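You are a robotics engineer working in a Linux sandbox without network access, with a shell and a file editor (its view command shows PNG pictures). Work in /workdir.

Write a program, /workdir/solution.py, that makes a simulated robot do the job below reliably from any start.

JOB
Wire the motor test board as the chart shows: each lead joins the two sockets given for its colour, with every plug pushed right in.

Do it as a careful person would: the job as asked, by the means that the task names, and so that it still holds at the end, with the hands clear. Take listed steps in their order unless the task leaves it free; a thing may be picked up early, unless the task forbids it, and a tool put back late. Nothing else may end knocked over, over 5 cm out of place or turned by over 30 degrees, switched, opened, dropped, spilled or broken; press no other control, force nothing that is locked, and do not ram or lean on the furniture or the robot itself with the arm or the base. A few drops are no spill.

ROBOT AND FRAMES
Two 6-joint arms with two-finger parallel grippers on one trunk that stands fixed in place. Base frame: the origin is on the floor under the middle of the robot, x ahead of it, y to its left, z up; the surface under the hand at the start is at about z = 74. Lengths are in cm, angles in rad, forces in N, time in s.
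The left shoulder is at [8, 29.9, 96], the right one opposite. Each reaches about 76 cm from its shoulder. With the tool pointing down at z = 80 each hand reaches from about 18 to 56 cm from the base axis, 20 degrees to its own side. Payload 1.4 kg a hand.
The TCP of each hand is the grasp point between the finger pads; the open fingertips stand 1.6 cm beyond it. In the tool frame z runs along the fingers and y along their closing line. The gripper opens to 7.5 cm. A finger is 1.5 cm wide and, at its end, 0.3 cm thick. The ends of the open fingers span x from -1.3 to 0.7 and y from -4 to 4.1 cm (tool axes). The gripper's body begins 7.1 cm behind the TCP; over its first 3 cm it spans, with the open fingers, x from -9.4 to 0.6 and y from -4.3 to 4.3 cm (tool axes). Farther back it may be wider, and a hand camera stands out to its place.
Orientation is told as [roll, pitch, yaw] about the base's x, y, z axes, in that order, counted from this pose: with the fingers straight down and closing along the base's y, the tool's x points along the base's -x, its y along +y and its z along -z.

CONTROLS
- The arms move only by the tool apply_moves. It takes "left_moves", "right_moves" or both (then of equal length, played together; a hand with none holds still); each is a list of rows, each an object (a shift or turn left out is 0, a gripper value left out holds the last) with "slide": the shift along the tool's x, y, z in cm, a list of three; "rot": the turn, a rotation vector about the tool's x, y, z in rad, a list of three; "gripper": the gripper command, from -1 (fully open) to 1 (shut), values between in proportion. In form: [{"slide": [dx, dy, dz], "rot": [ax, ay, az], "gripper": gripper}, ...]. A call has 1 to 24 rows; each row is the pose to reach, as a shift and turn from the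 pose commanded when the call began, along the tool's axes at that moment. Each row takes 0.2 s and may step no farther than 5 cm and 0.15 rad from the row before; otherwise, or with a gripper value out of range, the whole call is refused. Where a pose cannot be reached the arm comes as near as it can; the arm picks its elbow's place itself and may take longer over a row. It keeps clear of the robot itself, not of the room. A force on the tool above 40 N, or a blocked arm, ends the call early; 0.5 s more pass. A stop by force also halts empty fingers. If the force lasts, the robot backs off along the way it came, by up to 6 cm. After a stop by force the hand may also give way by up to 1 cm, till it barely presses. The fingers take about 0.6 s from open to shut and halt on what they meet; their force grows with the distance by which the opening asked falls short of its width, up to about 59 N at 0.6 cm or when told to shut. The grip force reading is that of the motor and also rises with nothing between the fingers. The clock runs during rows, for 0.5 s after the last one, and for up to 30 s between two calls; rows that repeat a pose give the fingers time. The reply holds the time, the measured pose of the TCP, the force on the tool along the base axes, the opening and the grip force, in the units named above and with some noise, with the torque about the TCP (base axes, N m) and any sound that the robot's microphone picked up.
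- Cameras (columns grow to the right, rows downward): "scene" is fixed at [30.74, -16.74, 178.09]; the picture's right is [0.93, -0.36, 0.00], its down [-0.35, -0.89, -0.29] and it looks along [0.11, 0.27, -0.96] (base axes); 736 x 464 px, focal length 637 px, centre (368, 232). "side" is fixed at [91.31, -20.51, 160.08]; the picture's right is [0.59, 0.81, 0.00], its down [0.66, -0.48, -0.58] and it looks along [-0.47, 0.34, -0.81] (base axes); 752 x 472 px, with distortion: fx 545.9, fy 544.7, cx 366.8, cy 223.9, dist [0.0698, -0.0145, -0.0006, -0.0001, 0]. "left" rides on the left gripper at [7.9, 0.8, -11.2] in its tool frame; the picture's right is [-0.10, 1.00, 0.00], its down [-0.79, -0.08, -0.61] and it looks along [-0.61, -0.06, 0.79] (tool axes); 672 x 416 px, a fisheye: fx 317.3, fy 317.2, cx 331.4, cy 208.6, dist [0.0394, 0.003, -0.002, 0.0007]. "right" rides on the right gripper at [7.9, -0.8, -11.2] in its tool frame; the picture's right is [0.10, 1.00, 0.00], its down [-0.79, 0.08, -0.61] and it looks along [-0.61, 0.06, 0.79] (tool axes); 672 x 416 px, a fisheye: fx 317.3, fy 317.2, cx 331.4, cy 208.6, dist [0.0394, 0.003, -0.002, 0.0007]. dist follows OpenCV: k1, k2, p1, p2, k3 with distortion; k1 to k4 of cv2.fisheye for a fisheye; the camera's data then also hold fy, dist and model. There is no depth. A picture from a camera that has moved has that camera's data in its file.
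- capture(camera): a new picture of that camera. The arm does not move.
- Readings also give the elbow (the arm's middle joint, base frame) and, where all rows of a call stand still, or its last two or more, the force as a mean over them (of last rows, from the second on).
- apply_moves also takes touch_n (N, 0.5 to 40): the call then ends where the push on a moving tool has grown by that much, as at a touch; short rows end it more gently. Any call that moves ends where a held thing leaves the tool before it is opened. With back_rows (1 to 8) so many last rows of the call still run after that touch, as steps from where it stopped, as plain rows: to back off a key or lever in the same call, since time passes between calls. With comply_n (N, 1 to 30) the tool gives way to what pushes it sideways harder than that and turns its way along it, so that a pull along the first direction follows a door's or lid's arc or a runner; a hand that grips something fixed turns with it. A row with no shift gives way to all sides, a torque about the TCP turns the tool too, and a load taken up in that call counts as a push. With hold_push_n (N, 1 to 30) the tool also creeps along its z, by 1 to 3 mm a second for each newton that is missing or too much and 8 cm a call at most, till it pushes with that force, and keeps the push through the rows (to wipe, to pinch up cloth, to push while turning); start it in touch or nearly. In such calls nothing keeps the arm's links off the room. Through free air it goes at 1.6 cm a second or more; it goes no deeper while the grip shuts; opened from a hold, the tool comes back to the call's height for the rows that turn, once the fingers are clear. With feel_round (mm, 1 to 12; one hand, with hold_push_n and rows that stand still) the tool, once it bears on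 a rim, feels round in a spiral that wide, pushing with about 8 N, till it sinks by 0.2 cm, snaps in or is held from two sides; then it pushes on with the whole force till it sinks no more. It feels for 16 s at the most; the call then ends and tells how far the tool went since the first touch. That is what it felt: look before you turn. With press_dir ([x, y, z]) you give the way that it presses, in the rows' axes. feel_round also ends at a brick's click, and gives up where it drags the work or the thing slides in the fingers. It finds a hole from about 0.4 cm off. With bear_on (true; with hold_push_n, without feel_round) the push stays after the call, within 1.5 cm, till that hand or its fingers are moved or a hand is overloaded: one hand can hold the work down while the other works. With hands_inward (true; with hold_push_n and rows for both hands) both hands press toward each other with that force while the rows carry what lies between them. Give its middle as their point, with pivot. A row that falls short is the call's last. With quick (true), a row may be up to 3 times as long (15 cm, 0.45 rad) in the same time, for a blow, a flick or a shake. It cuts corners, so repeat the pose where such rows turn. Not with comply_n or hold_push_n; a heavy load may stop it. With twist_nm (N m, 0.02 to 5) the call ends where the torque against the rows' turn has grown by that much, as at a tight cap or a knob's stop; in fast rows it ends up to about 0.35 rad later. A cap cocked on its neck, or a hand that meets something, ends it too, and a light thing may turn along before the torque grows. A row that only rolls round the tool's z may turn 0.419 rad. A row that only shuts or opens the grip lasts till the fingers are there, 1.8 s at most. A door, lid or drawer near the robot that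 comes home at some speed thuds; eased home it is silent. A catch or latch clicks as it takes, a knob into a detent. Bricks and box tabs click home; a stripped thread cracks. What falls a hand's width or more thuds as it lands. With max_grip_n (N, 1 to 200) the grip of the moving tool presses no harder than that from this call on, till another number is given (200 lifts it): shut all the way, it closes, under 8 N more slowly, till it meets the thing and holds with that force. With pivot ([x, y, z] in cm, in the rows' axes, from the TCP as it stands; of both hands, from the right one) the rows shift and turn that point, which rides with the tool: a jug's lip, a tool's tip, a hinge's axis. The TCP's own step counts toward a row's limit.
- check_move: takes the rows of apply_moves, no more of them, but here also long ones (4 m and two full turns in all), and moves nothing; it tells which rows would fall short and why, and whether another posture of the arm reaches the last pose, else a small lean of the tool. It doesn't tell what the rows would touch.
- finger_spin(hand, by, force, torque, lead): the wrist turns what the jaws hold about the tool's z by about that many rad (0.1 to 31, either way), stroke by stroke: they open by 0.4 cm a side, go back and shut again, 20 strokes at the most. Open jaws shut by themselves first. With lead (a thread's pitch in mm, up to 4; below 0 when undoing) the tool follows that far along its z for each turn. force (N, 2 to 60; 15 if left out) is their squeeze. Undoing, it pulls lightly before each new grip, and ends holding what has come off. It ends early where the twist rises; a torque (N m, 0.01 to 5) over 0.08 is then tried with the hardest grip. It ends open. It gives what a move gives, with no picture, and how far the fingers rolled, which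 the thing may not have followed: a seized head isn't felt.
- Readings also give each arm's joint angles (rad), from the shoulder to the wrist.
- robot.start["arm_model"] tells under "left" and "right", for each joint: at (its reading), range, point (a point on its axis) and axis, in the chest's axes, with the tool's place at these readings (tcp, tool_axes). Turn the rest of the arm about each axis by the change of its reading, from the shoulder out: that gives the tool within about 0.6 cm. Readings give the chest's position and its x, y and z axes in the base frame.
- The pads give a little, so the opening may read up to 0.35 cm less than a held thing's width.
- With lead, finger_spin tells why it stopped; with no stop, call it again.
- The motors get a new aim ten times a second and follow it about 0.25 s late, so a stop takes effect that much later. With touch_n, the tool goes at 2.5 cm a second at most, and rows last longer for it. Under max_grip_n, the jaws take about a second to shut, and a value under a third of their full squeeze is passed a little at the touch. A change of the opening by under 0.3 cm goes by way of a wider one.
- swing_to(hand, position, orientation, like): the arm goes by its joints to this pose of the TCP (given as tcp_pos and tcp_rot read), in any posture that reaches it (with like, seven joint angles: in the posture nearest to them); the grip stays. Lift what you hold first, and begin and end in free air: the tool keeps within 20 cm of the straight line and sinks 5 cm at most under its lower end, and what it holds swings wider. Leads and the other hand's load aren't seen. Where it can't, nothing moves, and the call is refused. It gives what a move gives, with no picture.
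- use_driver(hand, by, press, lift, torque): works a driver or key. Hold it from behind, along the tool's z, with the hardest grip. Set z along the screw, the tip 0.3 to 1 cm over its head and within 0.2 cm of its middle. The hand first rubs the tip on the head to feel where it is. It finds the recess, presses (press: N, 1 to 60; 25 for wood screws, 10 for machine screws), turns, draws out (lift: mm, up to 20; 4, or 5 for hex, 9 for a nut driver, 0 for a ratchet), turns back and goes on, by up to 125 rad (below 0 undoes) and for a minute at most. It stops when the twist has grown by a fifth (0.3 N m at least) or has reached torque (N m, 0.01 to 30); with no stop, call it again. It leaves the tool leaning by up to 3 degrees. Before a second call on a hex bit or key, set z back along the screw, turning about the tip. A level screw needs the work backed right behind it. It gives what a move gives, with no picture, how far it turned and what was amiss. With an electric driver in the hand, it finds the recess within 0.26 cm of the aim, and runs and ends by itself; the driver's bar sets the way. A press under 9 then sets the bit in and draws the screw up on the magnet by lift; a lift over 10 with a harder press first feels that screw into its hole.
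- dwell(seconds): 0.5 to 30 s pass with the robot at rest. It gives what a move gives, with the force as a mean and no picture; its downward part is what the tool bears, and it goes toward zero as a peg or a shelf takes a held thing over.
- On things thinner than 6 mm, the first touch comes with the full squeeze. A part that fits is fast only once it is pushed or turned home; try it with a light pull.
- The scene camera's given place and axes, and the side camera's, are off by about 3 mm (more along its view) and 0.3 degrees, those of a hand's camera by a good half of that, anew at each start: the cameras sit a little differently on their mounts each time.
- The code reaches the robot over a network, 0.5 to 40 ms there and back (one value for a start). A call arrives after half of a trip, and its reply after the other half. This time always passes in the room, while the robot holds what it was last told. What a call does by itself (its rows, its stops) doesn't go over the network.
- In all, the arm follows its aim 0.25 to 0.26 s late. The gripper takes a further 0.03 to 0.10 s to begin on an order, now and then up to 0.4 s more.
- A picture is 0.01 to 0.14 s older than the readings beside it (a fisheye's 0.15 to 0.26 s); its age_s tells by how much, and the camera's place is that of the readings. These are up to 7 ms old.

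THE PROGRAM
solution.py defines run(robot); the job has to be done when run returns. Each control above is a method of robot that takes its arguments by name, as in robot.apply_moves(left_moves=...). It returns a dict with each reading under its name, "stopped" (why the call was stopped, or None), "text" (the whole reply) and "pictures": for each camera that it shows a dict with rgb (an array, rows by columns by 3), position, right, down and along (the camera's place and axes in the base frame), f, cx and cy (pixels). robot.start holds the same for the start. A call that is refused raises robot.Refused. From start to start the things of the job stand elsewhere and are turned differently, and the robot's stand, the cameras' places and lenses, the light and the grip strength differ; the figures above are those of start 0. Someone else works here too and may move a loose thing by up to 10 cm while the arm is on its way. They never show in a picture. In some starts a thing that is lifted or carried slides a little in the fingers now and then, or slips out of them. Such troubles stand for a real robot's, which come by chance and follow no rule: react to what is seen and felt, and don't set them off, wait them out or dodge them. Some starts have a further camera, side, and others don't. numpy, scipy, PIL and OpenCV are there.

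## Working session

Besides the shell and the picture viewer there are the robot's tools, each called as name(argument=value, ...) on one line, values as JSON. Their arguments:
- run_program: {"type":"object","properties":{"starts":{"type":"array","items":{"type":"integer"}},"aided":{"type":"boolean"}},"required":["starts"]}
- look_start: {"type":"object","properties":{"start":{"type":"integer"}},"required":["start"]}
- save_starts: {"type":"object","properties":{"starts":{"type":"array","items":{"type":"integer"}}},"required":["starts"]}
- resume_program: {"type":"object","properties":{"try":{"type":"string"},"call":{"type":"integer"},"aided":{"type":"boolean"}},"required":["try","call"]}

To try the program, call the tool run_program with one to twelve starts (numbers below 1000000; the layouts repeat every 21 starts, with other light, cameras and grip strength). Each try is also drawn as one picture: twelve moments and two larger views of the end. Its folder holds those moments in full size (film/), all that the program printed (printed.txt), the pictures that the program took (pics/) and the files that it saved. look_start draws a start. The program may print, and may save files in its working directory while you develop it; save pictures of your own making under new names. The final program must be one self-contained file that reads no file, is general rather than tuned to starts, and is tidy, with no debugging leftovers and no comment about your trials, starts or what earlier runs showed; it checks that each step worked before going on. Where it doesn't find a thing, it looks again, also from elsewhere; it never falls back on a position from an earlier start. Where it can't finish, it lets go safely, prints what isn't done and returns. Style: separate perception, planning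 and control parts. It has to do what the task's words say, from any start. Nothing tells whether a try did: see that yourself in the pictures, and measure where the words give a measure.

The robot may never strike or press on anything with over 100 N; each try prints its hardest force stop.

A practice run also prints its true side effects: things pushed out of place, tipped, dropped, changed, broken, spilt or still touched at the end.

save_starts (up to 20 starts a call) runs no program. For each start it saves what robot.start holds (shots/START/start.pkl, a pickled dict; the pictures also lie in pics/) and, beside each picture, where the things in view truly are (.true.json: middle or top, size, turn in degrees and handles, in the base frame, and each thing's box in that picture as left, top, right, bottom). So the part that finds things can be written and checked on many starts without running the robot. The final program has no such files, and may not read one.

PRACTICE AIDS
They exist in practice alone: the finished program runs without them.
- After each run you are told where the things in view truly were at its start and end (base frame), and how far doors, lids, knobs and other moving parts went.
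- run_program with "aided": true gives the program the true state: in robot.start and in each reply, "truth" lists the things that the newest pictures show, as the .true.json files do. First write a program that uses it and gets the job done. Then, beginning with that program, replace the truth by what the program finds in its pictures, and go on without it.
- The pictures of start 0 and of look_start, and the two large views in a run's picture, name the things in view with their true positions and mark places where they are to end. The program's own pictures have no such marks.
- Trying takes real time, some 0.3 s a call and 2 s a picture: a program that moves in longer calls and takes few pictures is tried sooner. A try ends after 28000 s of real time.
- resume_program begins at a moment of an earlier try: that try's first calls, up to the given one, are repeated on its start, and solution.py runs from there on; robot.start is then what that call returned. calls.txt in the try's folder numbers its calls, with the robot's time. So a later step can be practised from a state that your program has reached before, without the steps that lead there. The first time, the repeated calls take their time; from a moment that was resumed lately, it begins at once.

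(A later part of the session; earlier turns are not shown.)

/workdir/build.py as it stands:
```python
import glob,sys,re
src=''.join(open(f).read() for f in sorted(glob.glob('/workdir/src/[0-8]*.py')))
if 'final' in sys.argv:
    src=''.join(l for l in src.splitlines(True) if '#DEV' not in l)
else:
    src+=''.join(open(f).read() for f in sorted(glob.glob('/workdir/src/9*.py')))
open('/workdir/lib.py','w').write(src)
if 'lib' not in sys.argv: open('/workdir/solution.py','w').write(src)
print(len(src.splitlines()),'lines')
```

View /workdir/v/a.png

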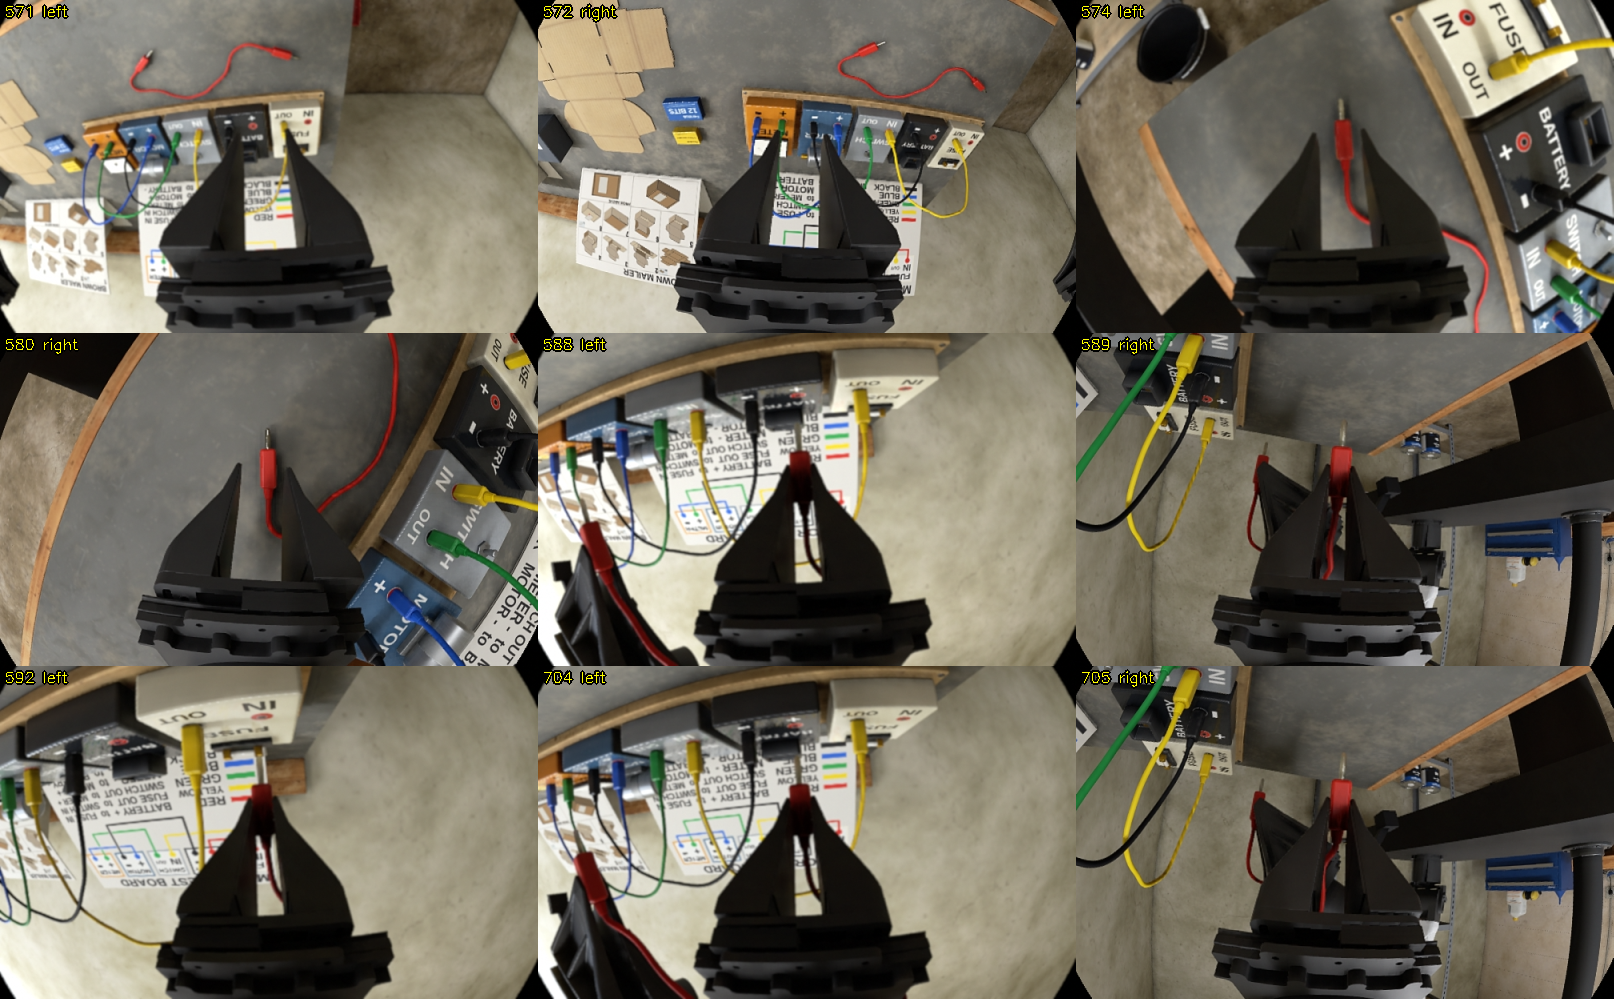

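```bash
cd /workdir; cat src/20_view.py src/21_board.py src/25_chart.py
```

```text
# ----------------------------------------------------------------------------------------------
# Perception: cameras
# ----------------------------------------------------------------------------------------------

class View:
    """A picture with its camera's pose and lens."""

    _ray_tables = {}

    def __init__(self, picture):
        axes = np.array([picture["right"], picture["down"], picture["along"]]).T
        self.pose = Pose(picture["position"], orthonormal(axes))
        self.focal = np.array([picture["f"], picture.get("fy", picture["f"])])
        self.centre = np.array([picture["cx"], picture["cy"]])
        self.fisheye = picture.get("model") == "fisheye"
        self.dist = np.array(picture.get("dist", np.zeros(5)), float)
        self.rgb = np.ascontiguousarray(picture["rgb"])
        self.hidden = np.zeros(self.rgb.shape[:2], bool)  # where the robot is in the way

    def at(self, pose):
        view = copy.copy(self)
        view.pose = pose
        return view

    def project(self, points):
        x, y, z = np.moveaxis(self.pose.into(points), -1, 0)
        k = self.dist
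        if self.fisheye:
            r = np.hypot(x, y) + 1e-9
            t = np.minimum(np.arctan2(r, z), 1.7)
            s = t * t
            gain = t * (1 + s * (k[0] + s * (k[1] + s * (k[2] + s * k[3])))) / r
            return np.stack([x * gain, y * gain], -1) * self.focal + self.centre
        z = np.maximum(z, 1e-3)
        x, y = x / z, y / z
        s = np.minimum(x * x + y * y, 1.5)
        gain = 1 + s * (k[0] + s * (k[1] + s * k[4]))
        return np.stack([x * gain + 2 * k[2] * x * y + k[3] * (s + 2 * x * x),
                         y * gain + 2 * k[3] * x * y + k[2] * (s + 2 * y * y)],
                        -1) * self.focal + self.centre

    def rays(self, pixels):
        m = np.asarray(pixels, float).reshape(-1, 1, 2)
        K = np.array([[self.focal[0], 0, self.centre[0]], [0, self.focal[1], self.centre[1]],
                      [0, 0, 1]])
        flat = (cv2.fisheye.undistortPoints if self.fisheye else cv2.undistortPoints)(m, K, self.dist)
        return unit(np.c_[flat[:, 0], np.ones(len(m))]) @ self.pose.R.T

    def fine_rays(self):
        """The rays through a grid twice as fine as the pixels, in the camera's axes."""
        key = (*self.focal, *self.centre)
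        if key not in self._ray_tables:
            height, width = self.rgb.shape[:2]
            grid = np.dstack(np.meshgrid(np.arange(2 * width), np.arange(2 * height))) / 2 - 0.25
            rays = self.rays(grid) @ self.pose.R
            self._ray_tables[key] = rays.reshape(2 * height, 2 * width, 3).astype(np.float32)
        return self._ray_tables[key]

    def hide(self, corners, margin=3):
        """Mark the convex body with these corners as being in the way."""
        corners = np.asarray(corners)
        pairs = corners[:, None] + (corners - corners[:, None]) * np.array([0, 0.25, 0.5])[:, None, None, None]
        ahead = pairs.reshape(-1, 3)[self.pose.into(pairs.reshape(-1, 3))[:, 2] > 0.3]
        if len(ahead):
            hull = cv2.convexHull(np.clip(self.project(ahead), -3000, 3000).astype(np.int32))
            cover = self.hidden.astype(np.uint8)
            cv2.fillConvexPoly(cover, hull, 1)
            cv2.polylines(cover, [hull], True, 1, 2 * margin)
            self.hidden = cover > 0

    def sample(self, points, image=None):
        """The picture (or an image of its size) at a two-dimensional array of points."""
        uv = self.project(points).astype(np.float32)
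        return cv2.remap(self.rgb if image is None else image, uv, None, cv2.INTER_LINEAR)


# ----------------------------------------------------------------------------------------------
# Perception: the board
# ----------------------------------------------------------------------------------------------

PAINTS = ((210, 205, 172), (50, 49, 47), (163, 163, 161), (80, 110, 140), (225, 148, 40))
LETTER_WIDTHS = {"E": 0.667, "F": 0.611, "I": 0.278, "M": 0.833, "O": 0.778, "S": 0.667,
                 "T": 0.611, "W": 0.944, "Y": 0.667, "+": 0.55, "-": 0.5}
SKETCH_STEP, SKETCH_CORNER = 0.05, np.array([4.5, 25.0])  # cm a pixel; the back left corner


def draw_word(canvas, word, x, y, size, room, ink):
    """Bold capitals, centred on a point of the board; size and room in cm."""
    widths = np.array([LETTER_WIDTHS.get(letter, 0.722) for letter in word])
    size = min(size, room / widths.sum())
    left = y + size * widths.sum() / 2
    for letter, width in zip(word, widths * size):
        glyph = np.zeros((220, 220), np.uint8)
        cv2.putText(glyph, letter, (30, 170), cv2.FONT_HERSHEY_SIMPLEX, 5, 255, 24)
        u, v, w, h = cv2.boundingRect(glyph)
        margin = size * (0.06 if letter in "BEFHINMRU" else 0.025)
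        low, high = {"+": (-0.23, 0.27), "-": (0.04, 0.26)}.get(letter, (-0.36, 0.36))
        v0, u0 = np.round((SKETCH_CORNER - (x + high * size, left - margin)) / SKETCH_STEP).astype(int)
        v1, u1 = np.round((SKETCH_CORNER - (x + low * size, left - width + margin)) / SKETCH_STEP).astype(int)
        cover = cv2.resize(glyph[v:v + h, u:u + w], (u1 - u0, v1 - v0), interpolation=cv2.INTER_AREA)
        canvas[v0:v1, u0:u1] += (cover[..., None] / 255) * (ink - canvas[v0:v1, u0:u1])
        left -= width


def sketch_board():
    """The modules' tops from above: red, green, blue and where that much is known."""
    x, y = np.meshgrid(SKETCH_CORNER[0] - SKETCH_STEP * (np.arange(170) + 0.5),
                       SKETCH_CORNER[1] - SKETCH_STEP * (np.arange(1000) + 0.5), indexing="ij")
    canvas, known = np.full(x.shape + (3,), 55.0), np.zeros(x.shape)
    for k, (name, marks, paint) in enumerate(zip(MODULES, TERMINALS, PAINTS)):
        middle = SOCKETS[2 * k:2 * k + 2, 1].mean()
        top = (np.abs(y - middle) < 4.2) & (x > -3.0)
        canvas[top], known[top & (x < 3.8)] = paint, 255
        ink = np.full(3, 25.0 if paint[0] > 200 else 240.0)
        draw_word(canvas, name, 2.82, middle, 1.8, 7.1, ink)
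        for socket, mark, ring in zip(SOCKETS[2 * k:], marks, ((180, 55, 50), (40, 40, 38))):
            draw_word(canvas, mark, -1.82, socket[1], 1.8 if mark.isalpha() else 2.3, 2.9, ink)
            radius = np.hypot(x, y - socket[1])
            for limit, colour in ((0.76, (225, 220, 210)), (0.65, ring), (0.2, (20, 18, 18))):
                canvas[radius < limit] = colour
    return cv2.GaussianBlur(np.dstack([canvas, known]).astype(np.float32), (0, 0), 1.0)


class BoardEye:
    """Matches a sketch of the board to pictures."""

    # Patches of the sketch: x, y and their half sizes.
    WHOLE = [(0.4, y, 3.4, 4.2) for y in SOCKETS[:, 1].reshape(5, 2).mean(1)]
    FINE = ([(0, y, 1.05, 1.2) for y in SOCKETS[:, 1]] + [(-1.85, y, 0.9, 1.7) for y in SOCKETS[:, 1]]
            + [(2.8, y + d, 0.95, 1.35) for _, y, _, _ in WHOLE for d in (2.4, 0, -2.4)])

    def __init__(self):
        self.sketch = sketch_board()

    def _draw(self, view, board):
        """The sketch as this camera would see it."""
        camera = board.inv() * view.pose
        rays = view.fine_rays() @ camera.R.T.astype(np.float32)
        reach = np.float32(camera.p[2]) / np.maximum(-rays[..., 2:], 1e-4)
        spots = (np.float32(SKETCH_CORNER - camera.p[:2]) - rays[..., :2] * reach) / SKETCH_STEP - 0.5
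        drawn = cv2.remap(self.sketch, np.clip(spots[..., ::-1], -9, 9999), None, cv2.INTER_LINEAR)
        drawn = cv2.resize(drawn, view.rgb.shape[1::-1], interpolation=cv2.INTER_AREA)
        known = ((drawn[..., 3] > 250) & ~view.hidden).astype(np.float32)
        return cv2.GaussianBlur(np.ascontiguousarray(drawn[..., :3]), (0, 0), 0.7), known

    def _match(self, view, board, patches, radius, least):
        """Board points of the patches that are found within a radius (pixels), and their pixels."""
        drawn, known = self._draw(view, board)
        photo = cv2.copyMakeBorder(view.rgb.astype(np.float32), *[radius] * 4, cv2.BORDER_REPLICATE)
        points, pixels = [], []
        for x, y, dx, dy in patches:
            outline = view.project(board.out([(x + a * dx, y + b * dy, 0) for a, b in
                                              ((1, 1), (1, -1), (-1, -1), (-1, 1))]))
            u0, v0 = np.maximum(np.floor(outline.min(0)), 0).astype(int)
            u1, v1 = np.minimum(np.ceil(outline.max(0)) + 1, view.rgb.shape[1::-1]).astype(int)
            if min(u1 - u0, v1 - v0) < 4:
                continue
            mask = np.zeros((v1 - v0, u1 - u0), np.float32)
            cv2.fillConvexPoly(mask, np.round(outline - (u0, v0)).astype(np.int32), 1.0)
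            mask *= known[v0:v1, u0:u1]
            if mask.sum() < max(40, 0.5 * cv2.contourArea(outline.astype(np.float32))):
                continue
            scores = np.nan_to_num(cv2.matchTemplate(
                photo[v0:v1 + 2 * radius, u0:u1 + 2 * radius], drawn[v0:v1, u0:u1],
                cv2.TM_CCOEFF_NORMED, mask=mask), nan=0, posinf=0, neginf=0)
            shift = peak_of(scores, least)
            if shift is not None:
                points.append((x, y, 0))
                pixels.append(view.project(board.out(points[-1])) + shift - radius)
        return np.reshape(points, (-1, 3)), np.reshape(pixels, (-1, 2))

    def empty_sockets(self, views, board):
        """The sockets that one of these views shows plainly, with nothing in them."""
        patches = [(0, y, 0.9, 0.9) for y in SOCKETS[:, 1]]
        return {int(norm(SOCKETS - point).argmin()) for view in views
                for point in self._match(view, board, patches, 2, 0.86)[0]}

    def locate(self, view):
        """The board's pose from a picture of all of it, and how many patches bear it out."""
        x, y = np.meshgrid(np.arange(75, 25, -0.25), np.arange(55, -55, -0.25), indexing="ij")
        small = cv2.resize(self.sketch[15:150, :, :3], None, fx=0.2, fy=0.2, interpolation=cv2.INTER_AREA)
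        best, board = -1, None
        for yaw in np.arange(-24, 25, 2) * DEG:
            frame = Pose((BENCH_Z + PANEL_HEIGHT) * UP, turn(yaw * UP))
            flat = view.sample(frame.out(np.dstack([x, y, 0 * x]))).astype(np.float32)
            _, score, _, (u, v) = cv2.minMaxLoc(cv2.matchTemplate(flat, small, cv2.TM_CCOEFF_NORMED))
            if score > best:
                corner = np.r_[SKETCH_CORNER - (15 * SKETCH_STEP + 0.125, 0.125), 0]
                best, board = score, frame * Pose(np.array([x[v, u], y[v, u], 0]) - corner, np.eye(3))
        for radius in (5, 3):
            points, pixels = self._match(view, board, self.FINE, radius, 0.5)
            if len(points) < 8:
                return board, 0
            fit = least_squares(lambda d: (view.project(board.moved(np.r_[d[:2], 0, 0, 0, d[2]]).out(points))
                                           - pixels).ravel(), np.zeros(3), loss="cauchy")
            board = board.moved(np.r_[fit.x[:2], 0, 0, 0, fit.x[2]])
        return board, int((norm(fit.fun.reshape(-1, 2)) < 1.2).sum())

    def agree(self, views):
        """The board's pose from several views: the mean of those that are near the best."""
        found = [self.locate(view) for view in views]
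        best = max(found, key=lambda item: item[1])[0]
        twists = np.array([best.twist_to(board) for board, _ in found])
        weights = np.array([support + 0.1 for _, support in found]) * (norm(twists[:, :3]) < 3)
        return best.moved(weights @ twists / weights.sum())

    def fix(self, view, board, doubt):
        """The view with its camera where the board shows it to be, or None. The doubt scales how
        far that may be from where it is thought to be."""
        spread = np.array([0.4] * 3 + [0.015] * 3) * doubt
        twist, seen = np.zeros(6), view
        stages = ((self.WHOLE, int(14 * doubt), 0.4, 3.0), (self.FINE, 7, 0.55, 0.8), (self.FINE, 3, 0.55, 0.35))
        for patches, radius, least, noise in stages:
            points, pixels = self._match(seen, board, patches, radius, least)
            if not len(points):
                continue

            def errors(d):
                e = (view.at(view.pose.moved(d)).project(board.out(points)) - pixels) / noise
                size = norm(e)[:, None] + 1e-9
                return np.r_[(e * np.sqrt(4 * np.log1p(size ** 2 / 4)) / size).ravel(), d / spread]
            fit = least_squares(errors, twist, x_scale=spread)
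            twist, seen = fit.x, view.at(view.pose.moved(fit.x))
        good = norm(seen.project(board.out(points)) - pixels) < 1.0
        seen.dev = (points, pixels, good)  #DEV
        return seen if good.sum() >= (7 if doubt > 1 else 4) and np.ptp(points[good, 0]) > 1 else None


def peak_of(scores, least):
    """Column and row of the best score, to a part of a pixel; None if it is poor or at the rim."""
    _, best, _, (u, v) = cv2.minMaxLoc(scores)
    if best < least or not (0 < u < scores.shape[1] - 1 and 0 < v < scores.shape[0] - 1):
        return None
    return np.array([at + 0.5 * (a - c) / (a - 2 * b + c - 1e-9)
                     for at, (a, b, c) in ((u, scores[v, u - 1:u + 2]), (v, scores[v - 1:v + 2, u]))])


# ----------------------------------------------------------------------------------------------
# Perception: the chart
# ----------------------------------------------------------------------------------------------

class ChartEye:
    """Reads the chart's diagram. In it a row of dots stands for the sockets, pair by pair as on the
    board, and each dot has the colour of the lead that goes there."""

    MIDDLE, TILT = np.array([25.7, 0, 14.0]), 32 * DEG  # roughly, of the row on its easel; board frame
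    STEP = 0.15  # cm a pixel, of the chart's flat picture

    def read(self, view, board):
        """For each colour its two sockets, the left one first; or None."""
        middle = board.out(self.MIDDLE)
        for yaw, farther in itertools.product((0, 18, -18, 34, -34), (0, 6, -5, 13, 22)):
            ink = self._ink(view, Pose(middle + farther * unit(middle - view.pose.p), turn(yaw * DEG * UP) @ board.R))
            dots = self._dots(ink)
            for first, last in itertools.permutations(dots, 2):
                row = self._row(dots, first, last)
                colours = [self._colour(ink[v - 1:v + 2, u - 1:u + 2].mean((0, 1))) for v, u in row]
                if all(colours.count(colour) == 2 for colour in COLOURS):
                    return {colour: tuple(i for i, c in enumerate(colours) if c == colour) for colour in COLOURS}
        return None

    def _ink(self, view, easel):
        """The chart laid flat: the logarithm of the paper over each pixel."""
        down, right = np.meshgrid(np.arange(-20, 20, self.STEP), np.arange(-40, 40, self.STEP), indexing="ij")
        slope = np.sin(self.TILT) * AHEAD + np.cos(self.TILT) * UP
        flat = view.sample(easel.out(-down[..., None] * slope - right[..., None] * LEFT))
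        level = cv2.GaussianBlur(np.log(flat.astype(np.float32) + 10), (0, 0), 0.7)
        return cv2.blur(cv2.dilate(level, np.ones((21, 21))), (15, 15)) - level

    def _dots(self, ink):
        """Rows and columns of the round spots of ink that have paper nearly all round them."""
        radius = np.hypot(*np.mgrid[-9:10, -9:10]) * self.STEP
        ring = ((radius > 0.85) & (radius < 1.25)).astype(np.float32)
        strength = ink.max(axis=2)
        marked = ramp(strength / (cv2.dilate(strength, np.ones((9, 9))) + 0.3), 0.25, 0.6)
        score = cv2.erode(marked, (radius < 0.35).astype(np.uint8)) - 1.5 * cv2.filter2D(marked, -1, ring / ring.sum())
        score = cv2.GaussianBlur(score, (0, 0), 1.0)
        score[[0, -1]] = score[:, [0, -1]] = 0
        return np.argwhere((score > 0.15) & (score == cv2.dilate(score, np.ones((11, 11)))))

    def _row(self, dots, first, last):
        """The dots from one to another on its right, if they are ten and stand in pairs."""
        if last[1] - first[1] < 22 / self.STEP:
            return []
        way = unit(last - first)
        along, off = (dots - first) @ way, (dots - first) @ (way[1], -way[0])
        inside = np.flatnonzero((np.abs(off) < 0.5 / self.STEP) & (along > -1) & (along < norm(last - first) + 1))
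        inside = inside[np.argsort(along[inside])]
        gaps = np.diff(along[inside])
        paired = len(inside) == 10 and gaps[::2].max() < gaps[1::2].min() and gaps.max() < 2 * gaps.min()
        return dots[inside] if paired else []

    @staticmethod
    def _colour(ink):
        hue, saturation, _ = cv2.cvtColor(np.exp(-ink).astype(np.float32)[None, None], cv2.COLOR_RGB2HSV)[0, 0]
        if saturation < 0.35 or ink.min() > 1.1:
            return "black"
        return min(HUES, key=lambda colour: abs((hue - HUES[colour][0] + 180) % 360 - 180))
```

```bash
cd /workdir; cat src/23_outline.py src/30_kinematics.py; cat unused.py | head -40
```

```text
# ----------------------------------------------------------------------------------------------
# Perception: a plug's outline, for one that is held or stands in a socket
# ----------------------------------------------------------------------------------------------

def outline(sight):
    """Stretches of a plug's outline, as seen along this line of its own frame (x along the pin, y and
    z through the flats): their ends, and their outward normals."""
    rounding, stretches = 0.12, []
    core = np.array([BODY_LENGTH, BODY_WIDTH, BODY_WIDTH]) / 2 - rounding
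    for edge, half, pieces in zip(np.eye(3), core, (3, 2, 2)):
        for normal in np.outer((1, -1), unit(cross(edge, sight))):
            middle = np.sign(normal) * core * (1 - edge) + rounding * normal
            marks = middle + np.outer(np.linspace(-half, half, pieces + 1), edge)
            stretches += [(a, b, normal) for a, b in zip(marks, marks[1:])]
    side, slant = unit(cross(AHEAD, sight)), sight[0] / norm(sight[1:])
    root, collar = BODY_LENGTH / 2 + 0.1 + 0.6 * max(slant, 0), BODY_LENGTH / 2 + 0.1 - 0.6 * min(slant, 0)
    for normal in (side, -side):
        marks = np.outer(np.linspace(root, PIN_TIP - 0.15, 3), AHEAD) + 0.2 * normal
        stretches += [(a, b, normal) for a, b in zip(marks, marks[1:])]
        stretches.append((0.31 * normal - collar * AHEAD,
                          0.24 * normal - (BODY_LENGTH / 2 + SLEEVE_LENGTH) * AHEAD, normal))
    forward = unit(AHEAD - sight * sight[0])
    tip = (PIN_TIP - 0.2) * AHEAD + 0.18 * forward
    return np.array(stretches + [(tip - 0.12 * side, tip + 0.12 * side, forward)])


class OutlineView:
    """Tells how well a view shows edges along the outline of a plug near a given frame."""

    SAMPLES = 5
    INSIDE = np.array(list(itertools.product(np.linspace(-1.1, 1.1, 6), (-0.25, 0.25), (-0.25, 0.25))))

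    def __init__(self, view, frame, colour, roll):
        self.view, rolled = view, turn(roll * AHEAD)
        a, b, normals = outline(unit(-frame.into(view.pose.p)) @ rolled).transpose(1, 0, 2) @ rolled.T
        self.points = a[:, None] + (b - a)[:, None] * ((np.arange(self.SAMPLES) + 0.5) / self.SAMPLES)[:, None]
        first, last, beside = (view.project(frame.out(p)) for p in (a, b, a + 0.1 * normals))
        across = unit((last - first) @ [[0, 1], [-1, 0]])
        self.normals = (across * np.sign(((beside - first) * across).sum(1))[:, None]).astype(np.float32)
        self.weights = norm(last - first)
        self.level = np.log(view.rgb.astype(np.float32) + 20)
        self.visible = cv2.blur((~view.hidden).astype(np.float32), (3, 3))
        self.foreign = np.dstack([unlike(view.rgb, colour) * self.visible, self.visible]).astype(np.float32)
        self._slopes = {}

    def slopes(self, blur):
        if blur not in self._slopes:
            smooth = cv2.GaussianBlur(self.level, (0, 0), blur)
            self._slopes[blur] = [cv2.Sobel(smooth, -1, *way) * (self.visible * np.hypot(blur, 0.8) / 3.2)[..., None]
                                  for way in ((1, 0), (0, 1))]
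        return self._slopes[blur]

    def strengths(self, origins, axes, blur):
        """For each pose and stretch, how clear an edge there is (0 to 1)."""
        points = origins[:, None] + self.points.reshape(-1, 3) @ axes.transpose(0, 2, 1)
        uv = self.view.project(points).astype(np.float32)
        dx, dy = (cv2.remap(slope, uv, None, cv2.INTER_LINEAR).reshape(len(uv), -1, self.SAMPLES, 3).mean(2)
                  for slope in self.slopes(blur))
        nx, ny = self.normals.T[..., None]
        step = np.maximum(norm(dx * nx + dy * ny) - 0.5 * norm(dx * ny - dy * nx), 0)
        return step / (step + 0.5)

    def miscoloured(self, origins, axes):
        """For each pose, how much of the body that is in view has another colour."""
        points = origins[:, None] + self.INSIDE @ axes.transpose(0, 2, 1)
        foreign, seen = self.view.sample(points, self.foreign).mean(1).T
        return foreign / np.maximum(seen, 0.3)

    def extent(self, frame):
        """How much of the outline is in view, in pixels; no less than half of it."""
        in_view = self.view.sample(frame.out(self.points), self.visible).mean(1)
        return max(in_view @ self.weights, self.weights.sum() / 2)


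def fit_outline(views, guess, tool, spread, roll=0.0):
    """The pose of a plug whose flats face along a tool's y, but for a roll. The guess is told in the
    tool's frame; the spread is how far off it may be, along the plug, across the fingers' gap and along
    it (cm), and in pitch and yaw."""
    frame = tool * Pose(guess.centre, np.roll(tool_axes(guess.axis, LEFT), 1, axis=1))
    eyes, spread = [OutlineView(view, frame, guess.colour, roll) for view in views], np.array(spread)
    scale = [eye.extent(frame) for eye in eyes]

    def poses_of(x):
        R = Rotation.from_rotvec(np.c_[0 * x[:, 0], x[:, 3:]]).as_matrix()
        return frame.out(x[:, :3] + 1.2 * (AHEAD - R[..., 0])), frame.R @ R

    def matches(x, blur):
        poses = poses_of(x)
        return np.array([eye.strengths(*poses, blur) @ eye.weights / s - 0.25 * eye.miscoloured(*poses)
                         for eye, s in zip(eyes, scale)])
    random = np.random.default_rng(0)
    best = np.zeros((1, 5))
    for step, blur, count in ((1, 2.0, 3000), (0.4, 2.0, 900), (0.25, 1.3, 900), (0.15, 1.3, 600), (0.1, 0.7, 600),
                              (0.06, 0.7, 400), (0.03, 0.7, 400), (0.015, 0.7, 400)):
        trials = np.vstack([best, best[random.integers(len(best), size=count)]
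                            + random.normal(size=(count, 5)) * spread * step])
        value = matches(trials, blur).mean(0) - 0.015 * np.log1p((trials / spread) ** 2).sum(1)
        best = trials[np.argsort(-value)[:count // 25]]
    (origin,), (axes,) = poses_of(best[:1])
    scores = [(eye.strengths(origin[None], axes[None], 0.7) @ eye.weights)[0] / eye.extent(Pose(origin, axes))
              - 0.25 * eye.miscoloured(origin[None], axes[None])[0] for eye in eyes]
    plug = Plug(guess.colour, origin, axes[:, 0], float(np.prod(np.maximum(scores, 0)) ** (1 / len(scores))))
    plug.parts, plug.dev = np.array(scores), (eyes, Pose(origin, axes))  #DEV
    return plug


def fit_held(views, guess, tool, opening):
    """The pose of a held plug. It counts as having slid in the fingers where that fits clearly better.
    If they are wider than its flats, it is held by its edges."""
    roll = np.interp(opening, (1.2, 1.4, 1.55), (0, 20, 45)) * DEG
    cases = (((0.25, 0.15, 0.2, 0.012, 0.01), 0.0), ((0.3, 0.15, 0.3, 0.1, 0.01), 0.03),
             ((0.6, 0.15, 0.5, 0.22, 0.01), 0.035))
    fits = [(fit_outline(views, guess, tool, spread, way), handicap)
            for spread, handicap in cases for way in {roll, -roll}]
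    return max(fits, key=lambda fit: fit[0].score - fit[1])[0]


# ----------------------------------------------------------------------------------------------
# The arms: kinematics and the error of their readings
# ----------------------------------------------------------------------------------------------

JOINTS = [0, 1, 3, 4, 5, 6]
HAND_BALLS = np.array([(1.7, 0, 2.2, 1.3), (-0.3, 0, 0.3, 2), (-1.5, 0, -2.8, 3), (-1.8, 2, -7.5, 3.4),
                       (-1.8, -2, -7.5, 3.4), (-6.8, 2, -7.5, 3.4), (-6.8, -2, -7.5, 3.4), (-4.4, 0, -13, 4),
                       (3, 0, -12, 2), (*CAMERA_IN_TOOL, 2.5)])
# How far each joint gives, in rad / N m: in all, and without its motor reading it.
JOINT_GIVE = 1 / np.array([330.0, 400.0, 380.0, 11.3, 11.3, 10.0])
UNREAD_GIVE = np.array([0, 0, 0, 1, 1, 1]) / 72.0
# The robot keeps its hands off its mounting plate (a box) and its shoulders (posts); chest frame.
PLATE = ((-40, -60, -96), (16.5, 60, -10.1))
SHOULDER, SHOULDER_RADIUS, WRIST_RADIUS = (3.0, 30.0), 9.5, 5.2


class Chain:
    """Forward and inverse kinematics of one arm, as its motors tell them."""

    def __init__(self, model, chest):
        self.chest = chest
        self.rest = np.array(model["at"])[JOINTS]
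        self.low, self.high = np.array(model["range"])[JOINTS].T
        self.points = chest.out(np.array(model["point"])[JOINTS])
        self.axes = unit(np.array(model["axis"])[JOINTS]) @ chest.R.T
        self.tool = chest * Pose(model["tcp"], orthonormal(np.array(model["tool_axes"]).T))

    def frames(self, q):
        """The tool's pose, and a point and the axis of each joint."""
        R, t = np.eye(3), np.zeros(3)
        points, axes = np.empty((6, 3)), np.empty((6, 3))
        for j in range(6):
            points[j], axes[j] = R @ self.points[j] + t, R @ self.axes[j]
            step = turn(self.axes[j] * (q[j] - self.rest[j]))
            t = t + R @ (self.points[j] - step @ self.points[j])
            R = R @ step
        return Pose(t, R) * self.tool, points, axes

    def forward(self, q):
        return self.frames(q)[0]

    def jacobian(self, q, point=np.zeros(3)):
        """Of a point given in the tool frame."""
        tool, points, axes = self.frames(q)
        return np.vstack([cross(axes, tool.out(point) - points).T, axes.T])

    def inverse(self, goal, q, margin=0.0):
        """Joint angles near q that reach the goal, and by how much they miss it."""
        q, weight = np.array(q, float), np.array([1, 1, 1, 20, 20, 20])
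        for _ in range(40):
            tool, points, axes = self.frames(q)
            error = np.r_[goal.p - tool.p, cv2.Rodrigues(goal.R @ tool.R.T)[0].ravel()] * weight
            if norm(error) < 0.004:
                break
            J = np.vstack([cross(axes, tool.p - points).T, 20 * axes.T])
            step = np.linalg.solve(J.T @ J + 0.5 * np.eye(6), J.T @ error)
            new = np.clip(q + step * min(1, 0.5 / np.abs(step).max()),
                          self.low + margin, self.high - margin)
            if np.abs(new - q).max() < 1e-5:
                break
            q = new
        return q, norm(error)

    def posture(self, goal, margin=0.08):
        """Elbow-up joint angles for the goal, clear of the joints' ends, or None."""
        wrist = goal.out([-4.4, 0, -18]) - self.points[0]
        for bends in ((0.6, 1.5, 0.6), (0.0, 2.5, -0.4)):
            q = np.array([np.arctan2(wrist[1], wrist[0]) * self.axes[0, 2], *bends, 1.57, 0.0])
            tool, _, axes = self.frames(q)
            q[5] = np.clip(turn_of(goal.R @ tool.R.T) @ axes[5], -1.9, 1.9)
            q, miss = self.inverse(goal, q, margin)
            if miss < 0.05 and q[2] > 0.35:
                return q
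        return None

    def from_body(self, q, opening):
        """The gap between the hand or its wrist and the space that the robot keeps free round itself."""
        tool, joints, _ = self.frames(q)
        points = self.chest.into(np.vstack([joints[3:5], tool.out(hand_points(opening))]))
        post = np.maximum(norm(np.c_[points[:, 0], np.abs(points[:, 1])] - SHOULDER) - SHOULDER_RADIUS, points[:, 2])
        gaps = np.minimum(box_distance(points, *PLATE), post)
        return min(gaps[:2].min() - WRIST_RADIUS, gaps[2:].min())

    def skeleton(self, q):
        """Balls (centres, radii) that hold the arm and its hand."""
        tool, points, _ = self.frames(q)
        links = [a + (b - a) * t for a, b in ((points[1], points[2]), (points[2], points[3]))
                 for t in (0.25, 0.5, 0.75, 1.0)]
        return (np.vstack([links, points[4], tool.out(HAND_BALLS[:, :3])]),
                np.r_[[4.5] * 7, 5.4, 5.7, HAND_BALLS[:, 3]])


class Calibration:
    """Learns from looks at the board where a tool truly is for given motor readings."""

    NOISE = np.array([0.15] * 3 + [0.006] * 3)

    def __init__(self, chain):
        self.chain = chain
        self.spread = np.r_[[0.01] * 3, [0.04] * 3, [0.01] * 2, [0.03] * 3, [0.5] * 3, [0.5] * 3,
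                            [0.01] * 3]
        self.normal = np.diag(self.spread ** -2.0)
        self.evidence = np.zeros(len(self.spread))
        self.weights = np.zeros(len(self.spread))
        self.latest = None

    def _basis(self, q):
        """Tool twists of joint offsets, of sag under gravity, and of base and tool offsets."""
        tool, points, axes = self.chain.frames(q)
        J = np.vstack([cross(axes, tool.p - points).T, axes.T])
        lever = cross(tool.out([-4.0, 0, -10.0]) - points, -UP)
        load = np.einsum("ij,ij->i", lever, axes) / np.array([1, 40, 30, 12, 8, 2])
        offsets = np.zeros((6, 9))
        offsets[:3, :3], offsets[:3, 3:6], offsets[3:, 6:] = np.eye(3), tool.R, tool.R
        return np.hstack([J, (J * load)[:, 1:], offsets])

    def add(self, q, twist):
        A = self._basis(q)
        self.normal += A.T @ (A / self.NOISE[:, None] ** 2)
        self.evidence += A.T @ (twist / self.NOISE ** 2)
        self.weights = np.linalg.solve(self.normal, self.evidence)
        self.latest = (np.array(q), twist - A @ self.weights)

    def twist(self, q):
        """From the pose as read to the true one; the latest look counts fully near its posture."""
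        twist = self._basis(q) @ self.weights
        if self.latest is not None:
            twist = twist + self.latest[1] * np.exp(-(norm(q - self.latest[0]) / 0.6) ** 2)
        return twist
import ast,re,collections
src=open('/workdir/solution.py').read(); t=ast.parse(src)
names=collections.Counter(re.findall(r'[A-Za-z_]\w*',src))
for n in ast.walk(t):
    if isinstance(n,(ast.FunctionDef,ast.ClassDef)) and names[n.name]<2 and not n.name.startswith('__'): print('unused def',n.name)
    if isinstance(n,ast.Name) and isinstance(n.ctx,ast.Store) and names[n.id]<2: print('unused',n.id,n.lineno)
    if isinstance(n,ast.Attribute) and isinstance(n.ctx,ast.Store) and names[n.attr]<2: print('unused attr',n.attr)
    if isinstance(n,ast.FunctionDef):
        loads={m.id for m in ast.walk(n) if isinstance(m,ast.Name) and isinstance(m.ctx,ast.Load)}
        for v in {m.id for m in ast.walk(n) if isinstance(m,ast.Name) and isinstance(m.ctx,ast.Store)}|{a.arg for a in n.args.args}:
            if v not in loads and v not in('_','self'): print('unused local',n.name,v)
import builtins
defined={m.id for m in ast.walk(t) if isinstance(m,ast.Name) and isinstance(m.ctx,ast.Store)}|{n.name for n in ast.walk(t) if isinstance(n,(ast.FunctionDef,ast.ClassDef,ast.ExceptHandler))}|{a.arg for a in ast.walk(t) if isinstance(a,ast.arg)}|{a.asname or a.name for a in ast.walk(t) if isinstance(a,ast.alias)}|set(dir(builtins))
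print('undefined',{m.id for m in ast.walk(t) if isinstance(m,ast.Name)}-defined)
print('long',[i+1 for i,l in enumerate(src.splitlines()) if len(l)>120]); print(re.findall(r'.*(?:\.dev\b|DEV|open\().*',src))
```

```bash
cd /workdir; python3 build.py final && python3 unused.py && cp solution.py old/final_v2.py && python3 -c "import solution" && md5sum solution.py; python3 -c "print([n%21 for n in (2108,2130,2154,2176,2198,2220,2242,2264,2286,2308,2330,2338)])"
```

```text
2158 lines
undefined set()
long []
[]
d338e85a4fc1b15d1ece847c75cbffa0  solution.py
[8, 9, 12, 13, 14, 15, 16, 17, 18, 19, 20, 7]
```

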